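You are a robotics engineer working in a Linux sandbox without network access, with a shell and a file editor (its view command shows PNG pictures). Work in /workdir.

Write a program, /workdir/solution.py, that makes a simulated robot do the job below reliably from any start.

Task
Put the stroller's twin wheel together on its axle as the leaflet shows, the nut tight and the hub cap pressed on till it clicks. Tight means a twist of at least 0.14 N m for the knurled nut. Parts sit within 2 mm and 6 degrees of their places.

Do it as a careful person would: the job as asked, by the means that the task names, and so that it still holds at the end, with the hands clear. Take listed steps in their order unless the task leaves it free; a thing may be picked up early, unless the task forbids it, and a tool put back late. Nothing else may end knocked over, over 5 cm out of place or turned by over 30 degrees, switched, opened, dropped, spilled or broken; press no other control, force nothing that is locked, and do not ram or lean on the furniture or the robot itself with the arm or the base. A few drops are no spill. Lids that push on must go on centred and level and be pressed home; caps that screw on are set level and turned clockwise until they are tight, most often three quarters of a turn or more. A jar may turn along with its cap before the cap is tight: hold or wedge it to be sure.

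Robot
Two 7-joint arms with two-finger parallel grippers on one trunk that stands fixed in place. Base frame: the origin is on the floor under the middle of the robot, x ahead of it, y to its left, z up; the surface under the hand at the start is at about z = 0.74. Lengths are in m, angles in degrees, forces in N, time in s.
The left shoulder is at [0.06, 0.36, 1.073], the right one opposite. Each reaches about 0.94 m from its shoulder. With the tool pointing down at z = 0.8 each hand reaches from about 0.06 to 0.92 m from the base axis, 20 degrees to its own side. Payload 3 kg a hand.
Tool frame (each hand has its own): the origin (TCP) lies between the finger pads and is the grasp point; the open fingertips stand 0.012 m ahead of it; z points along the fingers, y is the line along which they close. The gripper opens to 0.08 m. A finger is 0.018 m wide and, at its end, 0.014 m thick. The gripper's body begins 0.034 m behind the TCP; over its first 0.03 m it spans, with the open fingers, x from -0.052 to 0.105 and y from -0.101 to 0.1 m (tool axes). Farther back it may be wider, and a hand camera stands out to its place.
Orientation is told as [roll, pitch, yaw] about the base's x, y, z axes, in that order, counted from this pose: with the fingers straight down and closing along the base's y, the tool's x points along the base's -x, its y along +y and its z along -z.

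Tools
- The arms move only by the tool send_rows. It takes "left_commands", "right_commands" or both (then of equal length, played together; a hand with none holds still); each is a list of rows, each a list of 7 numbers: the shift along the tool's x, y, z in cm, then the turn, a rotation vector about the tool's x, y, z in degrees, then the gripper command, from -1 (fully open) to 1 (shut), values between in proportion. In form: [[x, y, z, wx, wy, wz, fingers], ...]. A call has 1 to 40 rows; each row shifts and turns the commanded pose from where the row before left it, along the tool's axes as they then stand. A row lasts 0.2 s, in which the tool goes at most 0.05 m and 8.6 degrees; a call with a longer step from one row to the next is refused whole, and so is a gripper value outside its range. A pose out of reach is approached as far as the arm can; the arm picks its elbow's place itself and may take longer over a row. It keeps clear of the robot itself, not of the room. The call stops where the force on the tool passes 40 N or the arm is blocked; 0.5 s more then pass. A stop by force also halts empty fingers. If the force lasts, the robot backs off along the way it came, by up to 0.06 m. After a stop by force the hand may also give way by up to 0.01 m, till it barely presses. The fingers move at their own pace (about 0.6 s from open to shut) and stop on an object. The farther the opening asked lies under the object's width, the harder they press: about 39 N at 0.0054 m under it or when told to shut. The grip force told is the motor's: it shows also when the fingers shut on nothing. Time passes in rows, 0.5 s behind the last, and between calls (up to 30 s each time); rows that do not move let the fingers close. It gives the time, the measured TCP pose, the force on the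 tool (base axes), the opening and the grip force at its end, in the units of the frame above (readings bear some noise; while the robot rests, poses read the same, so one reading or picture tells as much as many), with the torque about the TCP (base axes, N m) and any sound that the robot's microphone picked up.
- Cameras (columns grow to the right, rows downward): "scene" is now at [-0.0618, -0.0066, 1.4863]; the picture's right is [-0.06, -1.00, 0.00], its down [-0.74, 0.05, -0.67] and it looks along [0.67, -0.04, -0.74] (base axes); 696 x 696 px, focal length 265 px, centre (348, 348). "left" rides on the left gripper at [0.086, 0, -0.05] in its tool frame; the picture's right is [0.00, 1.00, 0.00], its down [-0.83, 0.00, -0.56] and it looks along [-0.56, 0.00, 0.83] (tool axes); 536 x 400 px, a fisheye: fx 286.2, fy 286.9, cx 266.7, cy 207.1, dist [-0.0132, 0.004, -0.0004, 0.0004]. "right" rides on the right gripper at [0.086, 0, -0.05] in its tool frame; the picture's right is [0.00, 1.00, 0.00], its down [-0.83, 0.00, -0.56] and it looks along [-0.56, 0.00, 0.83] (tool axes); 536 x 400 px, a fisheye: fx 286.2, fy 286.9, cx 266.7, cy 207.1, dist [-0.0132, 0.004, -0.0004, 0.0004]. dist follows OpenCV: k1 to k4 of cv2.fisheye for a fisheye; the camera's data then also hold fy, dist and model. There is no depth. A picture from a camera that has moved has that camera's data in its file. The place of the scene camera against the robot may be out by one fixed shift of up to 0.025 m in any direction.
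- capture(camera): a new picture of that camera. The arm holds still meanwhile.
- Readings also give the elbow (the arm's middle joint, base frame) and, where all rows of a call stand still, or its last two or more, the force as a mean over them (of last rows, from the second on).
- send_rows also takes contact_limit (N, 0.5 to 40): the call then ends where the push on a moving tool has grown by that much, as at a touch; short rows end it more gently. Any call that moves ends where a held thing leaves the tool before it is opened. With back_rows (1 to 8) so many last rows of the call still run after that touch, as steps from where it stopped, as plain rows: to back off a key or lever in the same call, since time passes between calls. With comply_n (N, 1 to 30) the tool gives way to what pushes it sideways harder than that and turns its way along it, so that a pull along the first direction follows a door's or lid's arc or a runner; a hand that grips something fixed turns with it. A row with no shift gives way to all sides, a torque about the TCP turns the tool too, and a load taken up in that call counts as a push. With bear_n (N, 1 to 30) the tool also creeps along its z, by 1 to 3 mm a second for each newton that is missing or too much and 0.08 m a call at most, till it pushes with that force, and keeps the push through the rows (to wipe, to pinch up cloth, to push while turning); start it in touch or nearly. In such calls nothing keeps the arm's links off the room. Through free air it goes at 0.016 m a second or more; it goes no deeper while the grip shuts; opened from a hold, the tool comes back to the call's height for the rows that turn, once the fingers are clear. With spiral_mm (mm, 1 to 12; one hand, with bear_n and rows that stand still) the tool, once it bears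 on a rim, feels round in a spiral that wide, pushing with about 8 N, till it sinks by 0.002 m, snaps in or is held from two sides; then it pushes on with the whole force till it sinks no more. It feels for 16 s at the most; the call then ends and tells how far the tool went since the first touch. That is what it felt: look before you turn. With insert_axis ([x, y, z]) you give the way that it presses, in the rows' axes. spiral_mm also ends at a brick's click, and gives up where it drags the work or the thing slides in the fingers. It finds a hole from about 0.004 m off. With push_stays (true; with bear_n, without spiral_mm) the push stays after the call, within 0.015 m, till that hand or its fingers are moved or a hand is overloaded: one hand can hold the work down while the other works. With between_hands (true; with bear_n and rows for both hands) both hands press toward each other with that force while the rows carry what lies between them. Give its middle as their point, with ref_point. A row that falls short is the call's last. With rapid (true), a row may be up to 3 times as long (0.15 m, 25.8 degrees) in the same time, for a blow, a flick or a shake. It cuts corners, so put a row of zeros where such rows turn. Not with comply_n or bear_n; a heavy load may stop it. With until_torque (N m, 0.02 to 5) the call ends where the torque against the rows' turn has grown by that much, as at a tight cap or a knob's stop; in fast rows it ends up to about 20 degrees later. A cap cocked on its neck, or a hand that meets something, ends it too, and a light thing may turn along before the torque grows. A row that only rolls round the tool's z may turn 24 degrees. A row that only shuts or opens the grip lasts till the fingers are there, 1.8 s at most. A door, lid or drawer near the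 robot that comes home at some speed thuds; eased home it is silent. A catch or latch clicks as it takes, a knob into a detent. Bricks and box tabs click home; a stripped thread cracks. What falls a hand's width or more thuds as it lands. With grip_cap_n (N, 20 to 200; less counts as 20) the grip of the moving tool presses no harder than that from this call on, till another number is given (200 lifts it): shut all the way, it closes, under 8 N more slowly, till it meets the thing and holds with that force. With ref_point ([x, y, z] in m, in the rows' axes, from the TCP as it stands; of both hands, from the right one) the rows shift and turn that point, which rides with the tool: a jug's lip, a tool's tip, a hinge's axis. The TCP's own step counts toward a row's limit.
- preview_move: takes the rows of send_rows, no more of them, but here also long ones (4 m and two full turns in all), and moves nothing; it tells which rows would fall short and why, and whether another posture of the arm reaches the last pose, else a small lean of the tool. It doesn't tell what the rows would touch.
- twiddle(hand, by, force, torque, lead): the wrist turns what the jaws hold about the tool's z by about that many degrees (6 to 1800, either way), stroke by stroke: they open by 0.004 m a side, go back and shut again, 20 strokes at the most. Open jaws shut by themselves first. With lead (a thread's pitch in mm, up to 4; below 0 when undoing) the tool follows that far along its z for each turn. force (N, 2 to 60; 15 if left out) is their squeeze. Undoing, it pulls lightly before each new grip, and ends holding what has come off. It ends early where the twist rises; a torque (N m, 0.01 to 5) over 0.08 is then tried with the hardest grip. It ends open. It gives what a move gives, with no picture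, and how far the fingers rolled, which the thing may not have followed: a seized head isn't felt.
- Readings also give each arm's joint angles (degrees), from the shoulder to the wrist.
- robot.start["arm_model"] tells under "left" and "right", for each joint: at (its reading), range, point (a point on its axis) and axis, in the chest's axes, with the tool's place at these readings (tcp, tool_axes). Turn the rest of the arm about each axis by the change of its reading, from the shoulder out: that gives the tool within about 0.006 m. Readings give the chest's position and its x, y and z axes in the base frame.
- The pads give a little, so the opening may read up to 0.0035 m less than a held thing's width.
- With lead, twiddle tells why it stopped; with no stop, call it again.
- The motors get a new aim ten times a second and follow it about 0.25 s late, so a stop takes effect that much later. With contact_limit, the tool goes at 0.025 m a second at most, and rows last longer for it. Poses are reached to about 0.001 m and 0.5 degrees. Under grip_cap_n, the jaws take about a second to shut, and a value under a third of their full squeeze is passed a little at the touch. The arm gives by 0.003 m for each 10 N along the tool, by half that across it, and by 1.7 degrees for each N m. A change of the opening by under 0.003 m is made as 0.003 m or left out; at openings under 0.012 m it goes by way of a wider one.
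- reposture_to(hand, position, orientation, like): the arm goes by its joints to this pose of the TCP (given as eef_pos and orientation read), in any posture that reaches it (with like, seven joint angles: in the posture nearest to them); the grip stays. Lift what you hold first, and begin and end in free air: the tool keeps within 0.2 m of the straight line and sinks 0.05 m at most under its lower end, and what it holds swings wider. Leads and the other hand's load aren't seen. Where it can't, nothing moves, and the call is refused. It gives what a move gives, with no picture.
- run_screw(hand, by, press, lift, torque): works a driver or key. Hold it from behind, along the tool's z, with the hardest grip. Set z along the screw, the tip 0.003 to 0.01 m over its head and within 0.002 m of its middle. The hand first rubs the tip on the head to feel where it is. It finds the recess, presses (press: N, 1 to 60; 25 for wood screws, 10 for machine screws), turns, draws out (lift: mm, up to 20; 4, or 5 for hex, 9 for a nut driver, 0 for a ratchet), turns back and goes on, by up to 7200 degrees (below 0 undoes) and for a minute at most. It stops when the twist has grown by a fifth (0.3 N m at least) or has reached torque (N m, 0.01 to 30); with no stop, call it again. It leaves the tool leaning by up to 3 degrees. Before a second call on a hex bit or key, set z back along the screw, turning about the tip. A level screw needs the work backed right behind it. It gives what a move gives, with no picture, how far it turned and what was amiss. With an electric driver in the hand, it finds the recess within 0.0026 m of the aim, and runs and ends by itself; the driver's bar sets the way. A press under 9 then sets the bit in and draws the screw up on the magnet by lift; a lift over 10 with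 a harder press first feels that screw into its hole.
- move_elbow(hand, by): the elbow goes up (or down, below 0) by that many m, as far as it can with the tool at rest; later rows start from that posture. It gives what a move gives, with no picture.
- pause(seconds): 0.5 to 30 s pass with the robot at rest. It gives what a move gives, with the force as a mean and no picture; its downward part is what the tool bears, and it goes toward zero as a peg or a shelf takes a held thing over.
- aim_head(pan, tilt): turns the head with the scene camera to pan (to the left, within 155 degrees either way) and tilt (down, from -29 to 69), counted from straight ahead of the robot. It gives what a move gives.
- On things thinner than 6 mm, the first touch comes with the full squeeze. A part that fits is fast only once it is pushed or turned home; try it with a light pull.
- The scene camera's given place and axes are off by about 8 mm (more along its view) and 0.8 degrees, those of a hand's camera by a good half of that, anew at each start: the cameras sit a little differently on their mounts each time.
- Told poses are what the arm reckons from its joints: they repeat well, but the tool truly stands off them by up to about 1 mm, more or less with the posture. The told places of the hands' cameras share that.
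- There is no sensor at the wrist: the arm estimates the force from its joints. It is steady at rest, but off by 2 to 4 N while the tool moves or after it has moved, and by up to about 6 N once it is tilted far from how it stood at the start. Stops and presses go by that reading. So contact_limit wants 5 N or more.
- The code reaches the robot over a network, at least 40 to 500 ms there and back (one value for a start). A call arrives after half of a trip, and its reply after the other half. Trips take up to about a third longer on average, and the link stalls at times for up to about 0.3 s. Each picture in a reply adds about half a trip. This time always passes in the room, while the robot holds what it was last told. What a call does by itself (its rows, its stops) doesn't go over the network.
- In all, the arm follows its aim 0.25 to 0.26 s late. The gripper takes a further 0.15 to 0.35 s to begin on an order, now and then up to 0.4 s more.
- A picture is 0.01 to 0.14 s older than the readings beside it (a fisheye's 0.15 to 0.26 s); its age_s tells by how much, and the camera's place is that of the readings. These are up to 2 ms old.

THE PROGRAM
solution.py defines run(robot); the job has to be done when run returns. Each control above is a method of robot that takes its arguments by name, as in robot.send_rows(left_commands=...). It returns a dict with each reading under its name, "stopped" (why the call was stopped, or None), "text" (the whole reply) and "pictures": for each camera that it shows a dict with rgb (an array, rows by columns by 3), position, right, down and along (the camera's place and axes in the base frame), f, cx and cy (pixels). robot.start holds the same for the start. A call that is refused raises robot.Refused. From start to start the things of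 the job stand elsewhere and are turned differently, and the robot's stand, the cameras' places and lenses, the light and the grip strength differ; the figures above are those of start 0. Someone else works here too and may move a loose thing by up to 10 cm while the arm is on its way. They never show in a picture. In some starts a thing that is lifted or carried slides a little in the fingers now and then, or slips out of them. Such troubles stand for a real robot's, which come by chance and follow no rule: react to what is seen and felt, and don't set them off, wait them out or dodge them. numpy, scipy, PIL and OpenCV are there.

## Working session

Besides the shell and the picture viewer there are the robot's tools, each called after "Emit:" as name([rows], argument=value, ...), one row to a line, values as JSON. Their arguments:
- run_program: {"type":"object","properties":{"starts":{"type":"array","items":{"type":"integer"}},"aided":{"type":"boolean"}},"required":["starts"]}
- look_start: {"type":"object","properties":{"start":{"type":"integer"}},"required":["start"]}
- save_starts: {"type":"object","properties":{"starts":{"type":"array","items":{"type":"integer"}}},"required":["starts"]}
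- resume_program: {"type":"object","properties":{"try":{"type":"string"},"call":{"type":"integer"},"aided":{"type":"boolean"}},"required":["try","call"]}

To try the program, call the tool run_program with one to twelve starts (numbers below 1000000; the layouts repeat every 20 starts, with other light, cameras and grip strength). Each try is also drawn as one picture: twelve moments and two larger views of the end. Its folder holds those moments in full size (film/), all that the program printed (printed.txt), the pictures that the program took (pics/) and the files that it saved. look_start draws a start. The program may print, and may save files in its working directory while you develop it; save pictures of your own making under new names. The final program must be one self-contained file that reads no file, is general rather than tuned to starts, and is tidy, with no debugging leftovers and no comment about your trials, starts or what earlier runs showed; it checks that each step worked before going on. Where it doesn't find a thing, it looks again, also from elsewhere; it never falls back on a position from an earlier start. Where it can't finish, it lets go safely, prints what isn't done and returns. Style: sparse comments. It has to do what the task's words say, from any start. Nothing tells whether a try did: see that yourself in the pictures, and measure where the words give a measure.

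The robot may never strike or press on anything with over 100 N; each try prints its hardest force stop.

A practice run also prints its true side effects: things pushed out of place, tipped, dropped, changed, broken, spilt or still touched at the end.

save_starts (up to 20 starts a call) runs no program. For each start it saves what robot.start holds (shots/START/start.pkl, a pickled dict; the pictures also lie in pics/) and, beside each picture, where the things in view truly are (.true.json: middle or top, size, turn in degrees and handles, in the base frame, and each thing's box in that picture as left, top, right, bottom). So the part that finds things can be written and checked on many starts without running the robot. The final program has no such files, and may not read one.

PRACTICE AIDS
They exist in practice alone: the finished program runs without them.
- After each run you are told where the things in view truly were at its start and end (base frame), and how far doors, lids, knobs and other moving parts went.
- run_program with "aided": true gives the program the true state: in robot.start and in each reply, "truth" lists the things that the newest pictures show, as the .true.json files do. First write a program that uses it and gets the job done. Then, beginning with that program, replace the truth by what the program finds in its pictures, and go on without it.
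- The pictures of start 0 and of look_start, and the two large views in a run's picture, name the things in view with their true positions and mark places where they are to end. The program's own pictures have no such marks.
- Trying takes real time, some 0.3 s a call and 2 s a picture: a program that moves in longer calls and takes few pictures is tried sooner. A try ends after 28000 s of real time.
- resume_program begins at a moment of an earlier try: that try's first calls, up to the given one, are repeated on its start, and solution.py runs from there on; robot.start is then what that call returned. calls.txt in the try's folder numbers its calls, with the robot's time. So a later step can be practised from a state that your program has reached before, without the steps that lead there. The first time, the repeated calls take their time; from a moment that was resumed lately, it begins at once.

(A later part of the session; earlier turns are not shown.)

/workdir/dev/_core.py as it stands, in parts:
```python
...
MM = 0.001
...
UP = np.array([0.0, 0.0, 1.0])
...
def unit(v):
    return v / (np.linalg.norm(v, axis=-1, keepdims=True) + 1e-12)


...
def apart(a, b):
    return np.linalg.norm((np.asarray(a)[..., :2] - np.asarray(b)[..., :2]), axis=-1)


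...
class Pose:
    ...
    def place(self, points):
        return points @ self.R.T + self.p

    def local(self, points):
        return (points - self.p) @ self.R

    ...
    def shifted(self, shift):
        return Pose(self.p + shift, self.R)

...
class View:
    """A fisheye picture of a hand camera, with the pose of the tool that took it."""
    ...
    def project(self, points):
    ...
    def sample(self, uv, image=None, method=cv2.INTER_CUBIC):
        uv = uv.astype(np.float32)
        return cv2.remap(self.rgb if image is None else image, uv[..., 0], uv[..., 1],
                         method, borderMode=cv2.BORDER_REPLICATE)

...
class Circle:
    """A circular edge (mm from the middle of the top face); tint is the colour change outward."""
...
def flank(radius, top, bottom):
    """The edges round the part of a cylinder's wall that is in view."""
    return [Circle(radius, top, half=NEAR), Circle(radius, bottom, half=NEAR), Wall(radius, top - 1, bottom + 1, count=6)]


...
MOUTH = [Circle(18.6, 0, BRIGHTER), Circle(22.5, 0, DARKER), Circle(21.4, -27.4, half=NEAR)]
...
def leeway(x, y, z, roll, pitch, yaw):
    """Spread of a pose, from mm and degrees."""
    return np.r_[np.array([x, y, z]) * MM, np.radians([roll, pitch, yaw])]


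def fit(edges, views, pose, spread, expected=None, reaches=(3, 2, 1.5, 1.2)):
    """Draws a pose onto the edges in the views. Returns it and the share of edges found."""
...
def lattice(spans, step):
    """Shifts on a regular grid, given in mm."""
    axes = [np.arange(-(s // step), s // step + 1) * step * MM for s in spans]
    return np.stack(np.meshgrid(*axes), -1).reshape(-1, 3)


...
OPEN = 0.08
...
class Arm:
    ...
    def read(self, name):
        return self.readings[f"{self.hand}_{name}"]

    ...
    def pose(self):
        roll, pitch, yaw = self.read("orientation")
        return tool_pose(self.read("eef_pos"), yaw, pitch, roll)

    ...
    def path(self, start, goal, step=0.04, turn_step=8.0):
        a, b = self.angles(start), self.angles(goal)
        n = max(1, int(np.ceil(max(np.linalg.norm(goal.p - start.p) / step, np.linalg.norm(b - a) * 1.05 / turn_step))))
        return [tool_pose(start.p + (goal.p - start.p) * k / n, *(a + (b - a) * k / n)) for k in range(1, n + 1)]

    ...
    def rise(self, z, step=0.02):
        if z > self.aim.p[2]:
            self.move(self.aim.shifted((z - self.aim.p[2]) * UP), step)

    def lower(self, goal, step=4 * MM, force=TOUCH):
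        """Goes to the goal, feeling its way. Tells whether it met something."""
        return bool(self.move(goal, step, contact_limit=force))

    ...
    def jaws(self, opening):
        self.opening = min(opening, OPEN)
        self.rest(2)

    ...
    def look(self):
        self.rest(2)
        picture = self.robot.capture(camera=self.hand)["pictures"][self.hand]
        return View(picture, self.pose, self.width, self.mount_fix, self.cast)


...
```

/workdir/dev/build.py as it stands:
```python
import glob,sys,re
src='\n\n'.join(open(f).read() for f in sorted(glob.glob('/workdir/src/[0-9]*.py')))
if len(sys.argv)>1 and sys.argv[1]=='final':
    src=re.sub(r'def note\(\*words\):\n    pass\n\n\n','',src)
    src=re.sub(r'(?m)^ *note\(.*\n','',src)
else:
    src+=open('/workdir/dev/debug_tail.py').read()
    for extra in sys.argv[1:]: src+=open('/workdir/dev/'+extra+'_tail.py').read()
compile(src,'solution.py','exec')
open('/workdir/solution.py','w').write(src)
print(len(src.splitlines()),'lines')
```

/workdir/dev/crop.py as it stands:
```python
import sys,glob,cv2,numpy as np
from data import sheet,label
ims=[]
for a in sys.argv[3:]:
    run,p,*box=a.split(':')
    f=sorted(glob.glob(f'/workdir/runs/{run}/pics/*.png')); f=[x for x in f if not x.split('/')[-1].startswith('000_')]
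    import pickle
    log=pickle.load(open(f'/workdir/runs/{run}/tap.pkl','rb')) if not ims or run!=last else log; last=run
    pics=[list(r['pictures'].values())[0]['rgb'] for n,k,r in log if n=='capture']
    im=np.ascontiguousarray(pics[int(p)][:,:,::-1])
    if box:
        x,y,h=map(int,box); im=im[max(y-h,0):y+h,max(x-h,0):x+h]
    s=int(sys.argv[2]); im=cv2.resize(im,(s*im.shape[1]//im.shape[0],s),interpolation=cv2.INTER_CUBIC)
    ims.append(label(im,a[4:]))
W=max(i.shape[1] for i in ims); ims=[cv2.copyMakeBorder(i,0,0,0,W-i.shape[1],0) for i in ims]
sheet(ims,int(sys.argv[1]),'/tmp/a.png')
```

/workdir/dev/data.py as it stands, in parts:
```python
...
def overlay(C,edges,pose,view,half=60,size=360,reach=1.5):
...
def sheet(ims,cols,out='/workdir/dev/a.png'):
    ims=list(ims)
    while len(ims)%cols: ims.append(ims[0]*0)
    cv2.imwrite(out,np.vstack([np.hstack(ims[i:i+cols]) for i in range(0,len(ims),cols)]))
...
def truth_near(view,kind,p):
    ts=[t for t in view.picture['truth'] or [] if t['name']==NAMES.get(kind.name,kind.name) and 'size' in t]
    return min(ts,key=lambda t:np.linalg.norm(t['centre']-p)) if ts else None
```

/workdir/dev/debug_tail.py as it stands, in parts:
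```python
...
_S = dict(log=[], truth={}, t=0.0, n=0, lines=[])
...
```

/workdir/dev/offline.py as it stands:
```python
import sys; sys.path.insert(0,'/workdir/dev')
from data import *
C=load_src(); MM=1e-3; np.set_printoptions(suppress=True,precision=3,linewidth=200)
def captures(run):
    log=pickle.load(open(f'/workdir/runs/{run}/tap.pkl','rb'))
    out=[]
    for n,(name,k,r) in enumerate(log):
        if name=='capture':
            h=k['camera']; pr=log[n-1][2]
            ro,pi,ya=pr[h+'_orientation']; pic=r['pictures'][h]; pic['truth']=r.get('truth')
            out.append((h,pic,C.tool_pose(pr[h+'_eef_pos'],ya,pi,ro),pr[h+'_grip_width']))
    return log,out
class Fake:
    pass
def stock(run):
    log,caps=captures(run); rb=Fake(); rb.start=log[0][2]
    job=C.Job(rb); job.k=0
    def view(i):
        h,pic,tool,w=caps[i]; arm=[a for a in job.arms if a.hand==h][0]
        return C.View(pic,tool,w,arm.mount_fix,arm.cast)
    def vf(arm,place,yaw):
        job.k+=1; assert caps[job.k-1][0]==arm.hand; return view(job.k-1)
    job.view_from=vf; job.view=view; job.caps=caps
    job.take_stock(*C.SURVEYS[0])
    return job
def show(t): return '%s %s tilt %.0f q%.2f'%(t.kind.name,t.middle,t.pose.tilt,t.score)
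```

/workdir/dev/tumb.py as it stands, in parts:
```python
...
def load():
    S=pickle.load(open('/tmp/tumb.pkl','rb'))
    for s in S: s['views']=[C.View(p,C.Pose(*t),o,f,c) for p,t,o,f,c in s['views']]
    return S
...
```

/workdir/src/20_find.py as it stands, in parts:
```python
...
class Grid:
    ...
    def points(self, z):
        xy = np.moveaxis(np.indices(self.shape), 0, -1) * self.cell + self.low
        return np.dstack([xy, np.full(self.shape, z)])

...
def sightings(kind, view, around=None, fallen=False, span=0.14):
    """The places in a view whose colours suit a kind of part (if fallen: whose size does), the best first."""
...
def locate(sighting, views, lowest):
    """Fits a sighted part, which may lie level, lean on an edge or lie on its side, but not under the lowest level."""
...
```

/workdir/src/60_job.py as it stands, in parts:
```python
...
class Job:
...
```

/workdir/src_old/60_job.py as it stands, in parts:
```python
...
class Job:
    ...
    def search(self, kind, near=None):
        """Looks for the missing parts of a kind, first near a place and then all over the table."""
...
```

View /tmp/a.png

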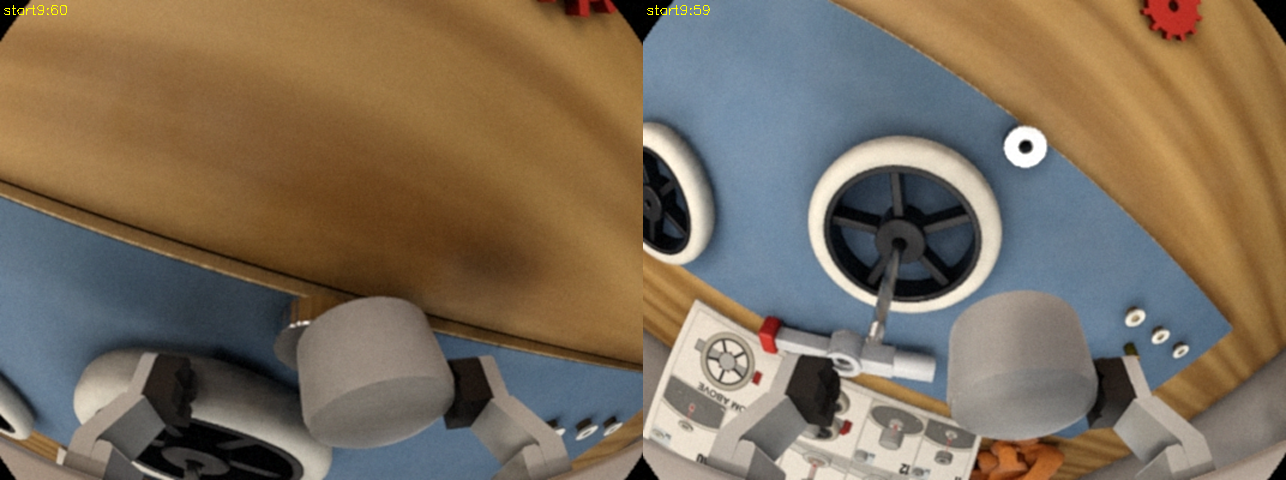

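```bash
cd /workdir/dev; export OMP_NUM_THREADS=1; cat call.py; python3 - <<'E'
import pickle,numpy as np
log=pickle.load(open('/workdir/runs/025_start9/tap.pkl','rb'))
for n in range(336,378):
    name,k,r=log[n]
    rows=k.get('right_commands')
    t=[x for x in r.get('truth',[]) if x['name']=='hub cap'] if name=='capture' else ''
    print(n,name,k.get('camera',''),rows and (len(rows),rows[-1][-1]),r.get('right_eef_pos'),r.get('right_grip_width'),r.get('right_grasp_force'),r.get('right_wrist_force'),(r.get('stopped') or '')[:40],r.get('heard') or '',t and (t[0]['centre'],t[0]['tilt']))
E
python3 crop.py 3 360 025_start9:57 025_start9:58 025_start9:61 025_start9:62 025_start9:63 025_start9:64
```

```text
import pickle,sys,numpy as np
np.set_printoptions(suppress=True,precision=2,linewidth=200)
log=pickle.load(open(f'/workdir/runs/{sys.argv[1]}/tap.pkl','rb'))
for n in range(int(sys.argv[2]),int(sys.argv[3])+1):
    name,k,r=log[n]
    hand='left' if 'left_commands' in k or k.get('camera')=='left' or k.get('hand')=='left' else 'right'
    rows=k.get(hand+'_commands')
    opts={a:b for a,b in k.items() if 'commands' not in a}
    if name=='capture': print(n,'capture',hand); continue
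    print(n,name,hand,len(rows) if rows else '',np.array(rows)[:,:6].sum(0) if rows else '',round(rows[-1][6],2) if rows else '',opts,'->','t%.0f'%r['time_s'],r[hand+'_eef_pos'],r[hand+'_orientation'],'F',r[hand+'_wrist_force'],'M',r[hand+'_moment'],'w',r[hand+'_grip_width'],(r['stopped'] or '')[:int(sys.argv[4]) if len(sys.argv)>4 else 60],r.get('heard') or '')
336 send_rows  (1, -0.5250000000000001) [0.6073, -0.4232, 0.7758] 0.061 0.1 [1.1, -2.1, 5.3]   
337 send_rows  (2, 1.0) [0.6073, -0.4232, 0.7758] 0.0425 27.3 [1.1, -2.0, 4.7]   
338 send_rows  (5, 1.0) [0.6075, -0.4237, 0.7964] 0.0425 27.2 [0.5, 0.5, -1.2]   
339 send_rows  (2, 1.0) [0.6074, -0.4236, 0.7961] 0.0425 26.9 [0.5, 0.5, -1.1]   
340 capture right None None None None None   ([0.607, -0.424, 0.785], 0)
341 send_rows  (7, 1.0) [0.6084, -0.4241, 0.9197] 0.0425 26.7 [0.1, -0.4, -0.9]   
342 send_rows  (5, 1.0) [0.5796, -0.3054, 0.9202] 0.0425 27.1 [1.3, -0.9, 1.3]   
343 send_rows  (27, 1.0) [0.5796, -0.3033, 0.7851] 0.0425 27.4 [-0.3, 0.2, 2.4]   
344 send_rows  (17, 1.0) [0.5799, -0.3034, 0.7754] 0.0425 26.7 [1.6, -0.7, 2.0] stopped in row 17 (right hand): the forc  
345 send_rows  (2, -0.3500000000000001) [0.5799, -0.3034, 0.7754] 0.0535 0.0 [1.4, -0.7, 2.1]   
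346 send_rows  (2, -0.3500000000000001) [0.5799, -0.3034, 0.7754] 0.0535 0.0 [1.5, -0.7, 2.1]   
347 send_rows  (6, -0.3500000000000001) [0.5797, -0.3038, 0.8049] 0.0535 0.1 [1.0, -2.2, -1.5]   
348 send_rows  (6, -0.3500000000000001) [0.5795, -0.3043, 0.9207] 0.0535 0.1 [0.4, -0.1, 0.2]   
349 send_rows  (5, -1.0) [0.555, -0.1408, 0.92] 0.0795 0.0 [0.3, -1.1, 2.1]   
350 reposture_to  None [0.5555, -0.1393, 0.9199] 0.0795 0.1 [-0.8, 0.0, 2.0]   
351 send_rows  (5, -1.0) [0.5313, 0.0241, 0.9198] 0.0795 0.1 [0.1, -0.5, 1.4]   
352 send_rows  (2, -1.0) [0.5311, 0.0244, 0.9201] 0.0795 0.0 [1.3, 0.0, 1.7]   
353 capture right None None None None None   ([0.52, 0.039, 0.909], 0)
354 send_rows  (3, -1.0) [0.5605, -0.0524, 0.9197] 0.0795 0.1 [-0.2, 0.7, 0.6]   
355 send_rows  (2, -1.0) [0.5613, -0.0526, 0.9199] 0.0795 0.0 [-0.7, 0.5, 0.9]   
356 capture right None None None None None   ([0.55, -0.038, 0.909], 0)
357 send_rows  (3, -1.0) [0.5179, -0.0346, 0.9206] 0.0795 0.0 [1.3, -1.3, 1.8]   
358 send_rows  (28, -1.0) [0.5185, -0.0342, 0.7827] 0.0795 0.1 [0.8, -0.4, 2.9]   
359 send_rows  (2, -1.0) [0.5186, -0.0343, 0.7829] 0.0795 0.0 [0.8, -0.4, 2.8]   
360 capture right None None None None None   ([0.512, -0.019, 0.775], 7)
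361 send_rows  (14, -1.0) [0.5183, -0.0347, 0.9199] 0.0795 0.1 [-1.9, 0.1, -1.2]   
362 send_rows  (2, -1.0) [0.5321, 0.0238, 0.9198] 0.0795 0.1 [0.4, -0.1, 2.4]   
363 send_rows  (2, -1.0) [0.532, 0.0241, 0.9197] 0.0795 0.1 [-0.2, 0.1, 2.4]   
364 capture right None None None None None   ([0.521, 0.039, 0.909], 1)
365 send_rows  (3, -1.0) [0.5616, -0.0535, 0.9198] 0.0795 0.0 [0.3, 0.6, 1.0]   
366 send_rows  (2, -1.0) [0.5617, -0.0534, 0.9197] 0.0795 0.1 [0.7, 0.1, 0.9]   
367 capture right None None None None None   ([0.551, -0.039, 0.908], 1)
368 send_rows  (3, -1.0) [0.518, -0.0355, 0.9201] 0.0795 0.1 [1.9, -1.0, 1.5]   
369 send_rows  (28, -1.0) [0.5179, -0.0351, 0.7832] 0.0795 0.1 [1.0, -0.3, 1.8]   
370 send_rows  (2, -1.0) [0.5179, -0.0351, 0.7824] 0.0795 0.0 [1.4, -0.1, 2.5]   
371 capture right None None None None None   ([0.512, -0.019, 0.774], 8)
372 send_rows  (14, -1.0) [0.5181, -0.0351, 0.9202] 0.0795 0.1 [-0.7, -1.7, 0.3]   
373 send_rows  (5, -1.0) [0.5086, -0.2073, 0.9502] 0.0795 0.0 [1.0, -0.6, 1.3]   
374 send_rows  (5, -1.0) [0.4989, -0.379, 0.9807] 0.0795 0.1 [1.2, 1.1, 1.8]   
375 reposture_to  None [0.5007, -0.3789, 0.9804] 0.0795 0.0 [0.9, -0.3, 1.8]   
376 send_rows  None [0.5006, -0.3788, 0.9795] 0.0795 0.0 [1.6, -0.9, 1.5]   
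377 send_rows  None [0.5008, -0.3791, 0.9794] 0.0795 0.0 [0.7, -2.4, 1.2]   
```

View /tmp/a.png

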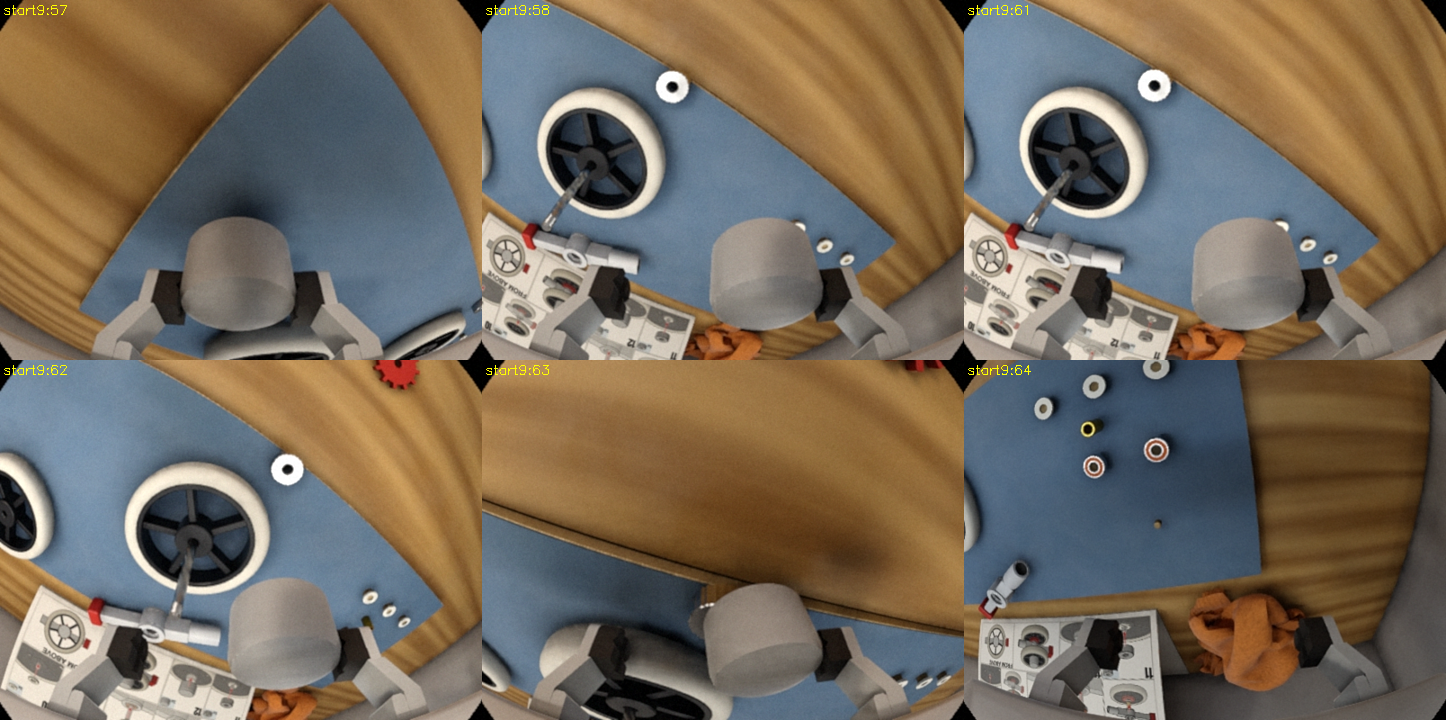

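```bash
cd /workdir; sed -n 345,352p runs/025_start9/calls.txt | cut -c1-120; cat > dev/stuck_tail.py <<'E'


def _exp(self):
    arm = self.arms[0]
    def state(what):
        v = arm.look(); t = [x for x in v.picture.get('truth', _S['now']) if x['name'] == 'hub cap']
        print(what, arm.read('eef_pos'), arm.width, arm.read('wrist_force'), t and (t[0]['centre'], t[0]['tilt']))
    state('start')
    arm.jaws(0); state('shut')
    arm.jaws(OPEN); state('open')
    arm.jaws(0); arm.jaws(0.055)
    for force in (6, 12, 20):
        arm.lower(arm.aim.shifted((0.757 - arm.aim.p[2]) * UP), 4 * MM, force); state('pushed %d' % force)
        arm.rise(arm.aim.p[2] + 0.04, 5 * MM); state('lifted')
Job.work = _exp
E
python3 dev/build.py stuck
```

```text
345 551.5 s send_rows
346 552.5 s send_rows
347 554.3 s send_rows
348 556.2 s send_rows
349 557.8 s send_rows
350 559.1 s reposture_to
351 560.7 s send_rows
352 561.6 s send_rows
1920 lines
```

Emit:
resume_program(try="025_start9", call=348, aided=true)

```text
start 9: the program ran to its end; ended at 599 s after 30 calls; force stops 0; side effects: none; picture: runs/026_start9/film.png
truly, at the start (base frame, m): axle wheel middle [0.618, -0.065, 0.807], turned -90.0 degrees; brake ring middle [0.369, -0.016, 0.744], turned 60.0 degrees; nylon washer middle [0.573, 0.16, 0.759], turned -90.0 degrees; ball bearing middle [0.643, 0.195, 0.761], turned -90.0 degrees; spacer sleeve middle [0.608, 0.204, 0.761], turned 9.0 degrees; ball bearing middle [0.643, 0.255, 0.761], turned -90.0 degrees; nylon washer middle [0.573, 0.215, 0.759], turned -90.0 degrees; loose wheel middle [0.721, -0.282, 0.763], turned 126.0 degrees; nylon washer middle [0.573, 0.27, 0.759], turned -90.0 degrees; leg bracket middle [0.772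, -0.046, 0.766], turned 114.0 degrees; knurled nut middle [0.518, -0.035, 0.756], turned -86.0 degrees; hub cap middle [0.551, -0.416, 0.765], turned -164.0 degrees; blue work board middle [0.658, -0.065, 0.749], turned -90.0 degrees
truly, at the end (base frame, m): axle wheel middle [0.618, -0.065, 0.807], turned -90.0 degrees; brake ring middle [0.369, -0.016, 0.744], turned 60.0 degrees; nylon washer middle [0.573, 0.16, 0.759], turned -90.0 degrees; ball bearing middle [0.643, 0.195, 0.761], turned -90.0 degrees; spacer sleeve middle [0.608, 0.204, 0.761], turned 9.0 degrees; ball bearing middle [0.643, 0.255, 0.761], turned -90.0 degrees; nylon washer middle [0.573, 0.215, 0.759], turned -90.0 degrees; loose wheel middle [0.721, -0.282, 0.763], turned 126.0 degrees; nylon washer middle [0.573, 0.27, 0.759], turned -90.0 degrees; leg bracket middle [0.772, -0.046, 0.766], turned 114.0 degrees; knurled nut middle [0.518, -0.035, 0.756], turned -86.0 degrees; hub cap middle [0.641, -0.384, 0.765], turned 51.0 degrees; blue work board middle [0.658, -0.065, 0.749], turned -90.0 degrees
truly, parts that move: shoe proofer bottle trigger turns from 0 (shut) to 20 (open) degrees: -0 at the start, -0 to -0 on the way, -0 at the end
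start [0.5793, -0.304, 0.92] 0.0795 [-0.1, -0.1, -0.8] ([0.567, -0.29, 0.909], 1)
shut [0.5793, -0.304, 0.9198] 0.0425 [-0.1, -0.1, -0.7] ([0.579, -0.304, 0.909], 1)
open [0.5793, -0.3041, 0.9198] 0.08 [-0.1, -0.2, -0.8] ([0.567, -0.29, 0.909], 1)
pushed 6 [0.5796, -0.3036, 0.7621] 0.0555 [0.7, 0.2, 2.4] ([0.64, -0.384, 0.765], 180)
lifted [0.5794, -0.3037, 0.8017] 0.0555 [1.7, -0.6, 1.4] ([0.64, -0.384, 0.765], 180)
pushed 12 [0.5798, -0.304, 0.7624] 0.0555 [1.7, -0.2, 2.4] ([0.641, -0.384, 0.765], 180)
lifted [0.5792, -0.3036, 0.801] 0.0555 [1.0, 0.6, 0.1] ([0.641, -0.384, 0.765], 180)
pushed 20 [0.58, -0.3043, 0.7621] 0.055 [-3.6, -2.3, 16.6] ([0.641, -0.384, 0.765], 180)
lifted [0.5796, -0.3039, 0.7951] 0.0555 [1.5, -0.3, 1.4] ([0.641, -0.384, 0.765], 180)
The twin wheel is assembled, with the nut tight and the cap clicked on.
cpu 0 s; flags:  spirals 0
```

```bash
cd /workdir; cat > dev/stuck_tail.py <<'E'


def _exp(self):
    arm = self.arms[0]
    def state(what):
        v = arm.look(); t = [x for x in v.picture.get('truth', _S['now']) if x['name'] == 'hub cap']
        print(what, arm.read('eef_pos'), arm.width, arm.read('wrist_force'), t and (t[0]['centre'], t[0]['tilt']))
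    arm.opening = 0.054
    arm.jaws(0); state('shut')
    for force in (8, 14, 20):
        arm.lower(arm.aim.shifted((0.785 - arm.aim.p[2]) * UP), 4 * MM)
        arm.lower(arm.aim.shifted((0.772 - arm.aim.p[2]) * UP), 0.8 * MM, 6)
        arm.jaws(0.054); state('opened')
        arm.lower(arm.aim.shifted(-8 * MM * UP), 0.8 * MM, force); state('pushed %d' % force)
        arm.rise(arm.aim.p[2] + 0.04, 5 * MM); state('lifted')
        arm.jaws(0)
        if arm.width < 0.03: break
Job.work = _exp
E
python3 dev/build.py stuck
```

```text
1923 lines
```

Emit:
resume_program(try="025_start9", call=348, aided=true)

```text
start 9: the program ran to its end; ended at 584 s after 17 calls; force stops 0; side effects: none; picture: runs/027_start9/film.png
truly, at the start (base frame, m): axle wheel middle [0.618, -0.065, 0.807], turned -90.0 degrees; brake ring middle [0.369, -0.016, 0.744], turned 60.0 degrees; nylon washer middle [0.573, 0.16, 0.759], turned -90.0 degrees; ball bearing middle [0.643, 0.195, 0.761], turned -90.0 degrees; spacer sleeve middle [0.608, 0.204, 0.761], turned 9.0 degrees; ball bearing middle [0.643, 0.255, 0.761], turned -90.0 degrees; nylon washer middle [0.573, 0.215, 0.759], turned -90.0 degrees; loose wheel middle [0.721, -0.282, 0.763], turned 126.0 degrees; nylon washer middle [0.573, 0.27, 0.759], turned -90.0 degrees; leg bracket middle [0.772, -0.046, 0.766], turned 114.0 degrees; knurled nut middle [0.518, -0.035, 0.756], turned -86.0 degrees; hub cap middle [0.551, -0.416, 0.765], turned -164.0 degrees; blue work board middle [0.658, -0.065, 0.749], turned -90.0 degrees
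truly, at the end (base frame, m): axle wheel middle [0.618, -0.065, 0.807], turned -90.0 degrees; brake ring middle [0.369, -0.016, 0.744], turned 60.0 degrees; nylon washer middle [0.573, 0.16, 0.759], turned -90.0 degrees; ball bearing middle [0.643, 0.195, 0.761], turned -90.0 degrees; spacer sleeve middle [0.608, 0.204, 0.761], turned 9.0 degrees; ball bearing middle [0.643, 0.255, 0.761], turned -90.0 degrees; nylon washer middle [0.573, 0.215, 0.759], turned -90.0 degrees; loose wheel middle [0.721, -0.282, 0.763], turned 126.0 degrees; nylon washer middle [0.573, 0.27, 0.759], turned -90.0 degrees; leg bracket middle [0.772, -0.046, 0.766], turned 114.0 degrees; knurled nut middle [0.518, -0.035, 0.756], turned -86.0 degrees; hub cap middle [0.576, -0.299, 0.765], turned 26.0 degrees; blue work board middle [0.658, -0.065, 0.749], turned -90.0 degrees
shut [0.5793, -0.304, 0.9198] 0.0425 [1.2, -0.5, -0.8] ([0.579, -0.304, 0.909], 1)
opened [0.5795, -0.303, 0.7761] 0.0545 [-0.2, 0.4, 3.3] ([0.575, -0.299, 0.765], 0)
pushed 8 [0.5791, -0.3033, 0.7684] 0.0545 [0.7, 0.5, 2.2] ([0.576, -0.299, 0.765], 0)
lifted [0.5794, -0.3035, 0.8081] 0.0545 [0.6, 0.1, -1.3] ([0.576, -0.299, 0.765], 0)
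The twin wheel is assembled, with the nut tight and the cap clicked on.
cpu 0 s; flags:  spirals 0
```

```bash
cd /workdir/dev; export OMP_NUM_THREADS=1; cat > t_open.py <<'E'
from offline import *
import re,os
K=C.CAP; ims=[]
if not os.path.exists('/tmp/open.pkl'):
    D=[]
    for s in (0,4,7,11,12,13,17,2,5,9):
        run='025_start%d'%s; job=stock(run); L=open(f'/workdir/runs/{run}/log.txt').read().split('\n')
        ps=[int(re.search(r' p(\d+) ',l).group(1)) for l in L if ' mouth ' in l]
        for p in ps[::2]:
            vs=[job.view(i) for i in range(p-2,p+2)]
            D.append((run,[(v.picture,(v.tool.p,v.tool.R),v.opening,[a for a in job.arms if a.hand==job.caps[p][0]][0].mount_fix,v.cast) for v in vs]))
    pickle.dump(D,open('/tmp/open.pkl','wb'))
for run,vs in pickle.load(open('/tmp/open.pkl','rb')):
    vs=[C.View(p,C.Pose(*t),o,f,c) for p,t,o,f,c in vs]
    c=np.array(truth_near(vs[1],K,np.zeros(3))['centre'])
    f=max([x for v in vs[:2] for fl in (0,1) for x in C.sightings(K,v,c,fl) if C.apart(x.pose.p,c)<0.025],key=lambda x:x.score)
    t=C.locate(f,vs[:2],C.TABLE); out=[]
    for end,v in zip((t.pose,t.other_end),vs[2:]):
        if C.unit(end.local(v.camera.p))[2]<0: end=t.other_end if end is t.pose else t.pose
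        p,q=C.fit(C.MOUTH[:1],[v],end,C.leeway(1,1,1,2,2,2))
        def lum(r): return np.median(v.sample(v.project(end.place(C.Circle(r).points(C.UP)[0]))[None]).mean(-1))
        out.append((q,lum(20.4)/lum(13),p,v))
    print(run,'q%.2f'%t.score,' | '.join('%.2f ratio %.2f'%o[:2] for o in out))
    b=max(out,key=lambda o:o[0])
    if b[0]<0.6: ims+=[overlay(C,C.MOUTH[:1],o[2],o[3],50,250) for o in out]
sheet(ims,6,'/tmp/a.png')
E
python3 t_open.py
```

```text
025_start0 q0.58 0.40 ratio 1.14 | 0.23 ratio 0.94
025_start0 q0.59 0.86 ratio 1.10 | 0.32 ratio 0.90
025_start4 q0.60 0.87 ratio 1.29 | 0.21 ratio 0.96
025_start4 q0.65 0.40 ratio 1.09 | 0.16 ratio 1.02
025_start7 q0.55 0.40 ratio 2.21 | 0.31 ratio 0.93
025_start7 q0.48 0.83 ratio 0.99 | 0.30 ratio 0.91
025_start11 q0.55 0.21 ratio 0.85 | 0.81 ratio 0.97
025_start11 q0.54 0.78 ratio 1.38 | 0.29 ratio 0.98
025_start12 q0.47 0.77 ratio 1.67 | 0.23 ratio 0.85
025_start12 q0.49 0.86 ratio 1.21 | 0.28 ratio 0.96
025_start13 q0.64 0.83 ratio 1.12 | 0.26 ratio 0.97
025_start13 q0.57 0.83 ratio 1.39 | 0.36 ratio 0.92
025_start17 q0.60 0.85 ratio 1.40 | 0.34 ratio 0.81
025_start17 q0.58 0.47 ratio 1.27 | 0.33 ratio 1.00
025_start2 q0.49 0.91 ratio 1.29 | 0.28 ratio 0.90
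025_start2 q0.48 0.90 ratio 1.25 | 0.26 ratio 0.88
025_start5 q0.57 0.81 ratio 1.33 | 0.25 ratio 0.90
025_start9 q0.60 0.84 ratio 1.22 | 0.25 ratio 0.96
025_start9 q0.61 0.79 ratio 1.37 | 0.19 ratio 0.95
```

View /tmp/a.png

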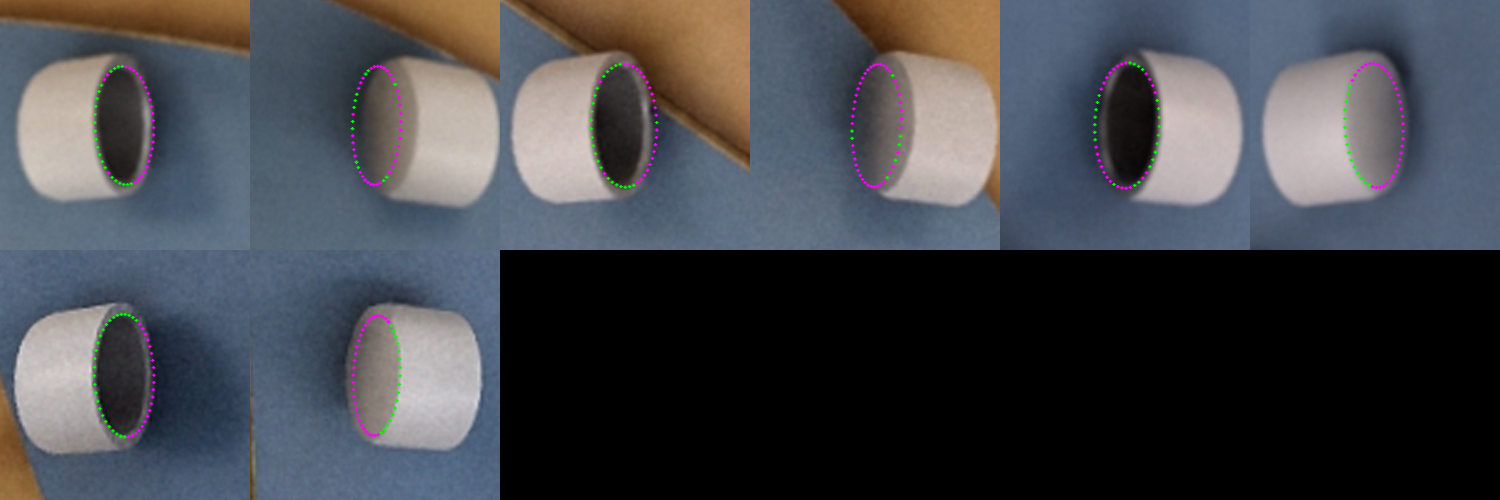

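```bash
cd /workdir/dev; export OMP_NUM_THREADS=1; cat > t_open2.py <<'E'
from offline import *
K=C.CAP; res={}
for run,vs in pickle.load(open('/tmp/open.pkl','rb')):
    vs=[C.View(p,C.Pose(*t),o,f,c) for p,t,o,f,c in vs]
    c=np.array(truth_near(vs[1],K,np.zeros(3))['centre'])
    f=max([x for v in vs[:2] for fl in (0,1) for x in C.sightings(K,v,c,fl) if C.apart(x.pose.p,c)<0.025],key=lambda x:x.score)
    t=C.locate(f,vs[:2],C.TABLE); out=[]
    for end,v in zip((t.pose,t.other_end),vs[2:]):
        if C.unit(end.local(v.camera.p))[2]<0: end=t.other_end if end is t.pose else t.pose
        patch=C.lattice((6,6,0),3)
        inside,wall=(v.sample(v.project(p)[None]).mean() for p in (end.place(patch),t.middle+K.radius*C.UP+patch))
        out.append(inside/wall)
    print('%.2f %.2f'%tuple(sorted(out)),end=' | ')
    for r in (22,22.4,22.8):
        for z in (0,0.5,1):
            res.setdefault((r,z),[]).append(C.fit(C.flank(r,-z,z-29),vs[:2],t.pose,C.leeway(1,1,.5,.5,.5,1),reaches=(2,1.5,1.2))[1])
print()
for k,v in res.items(): print(k,'%.2f %.2f'%(np.mean(v),min(v)))
E
python3 t_open2.py
```

```text
0.27 0.46 | 0.32 0.58 | 0.27 0.46 | 0.22 0.43 | 0.11 0.56 | 0.37 0.58 | 0.36 0.51 | 0.26 0.45 | 0.12 0.65 | 0.26 0.51 | 0.25 0.44 | 0.25 0.53 | 0.34 0.59 | 0.24 0.59 | 0.29 0.63 | 0.30 0.62 | 0.28 0.61 | 0.29 0.52 | 0.27 0.50 | 
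(22, 0) 0.58 0.46
(22, 0.5) 0.73 0.64
(22, 1) 0.67 0.58
(22.4, 0) 0.60 0.47
(22.4, 0.5) 0.73 0.65
(22.4, 1) 0.67 0.58
(22.8, 0) 0.54 0.43
(22.8, 0.5) 0.65 0.55
(22.8, 1) 0.60 0.49
```

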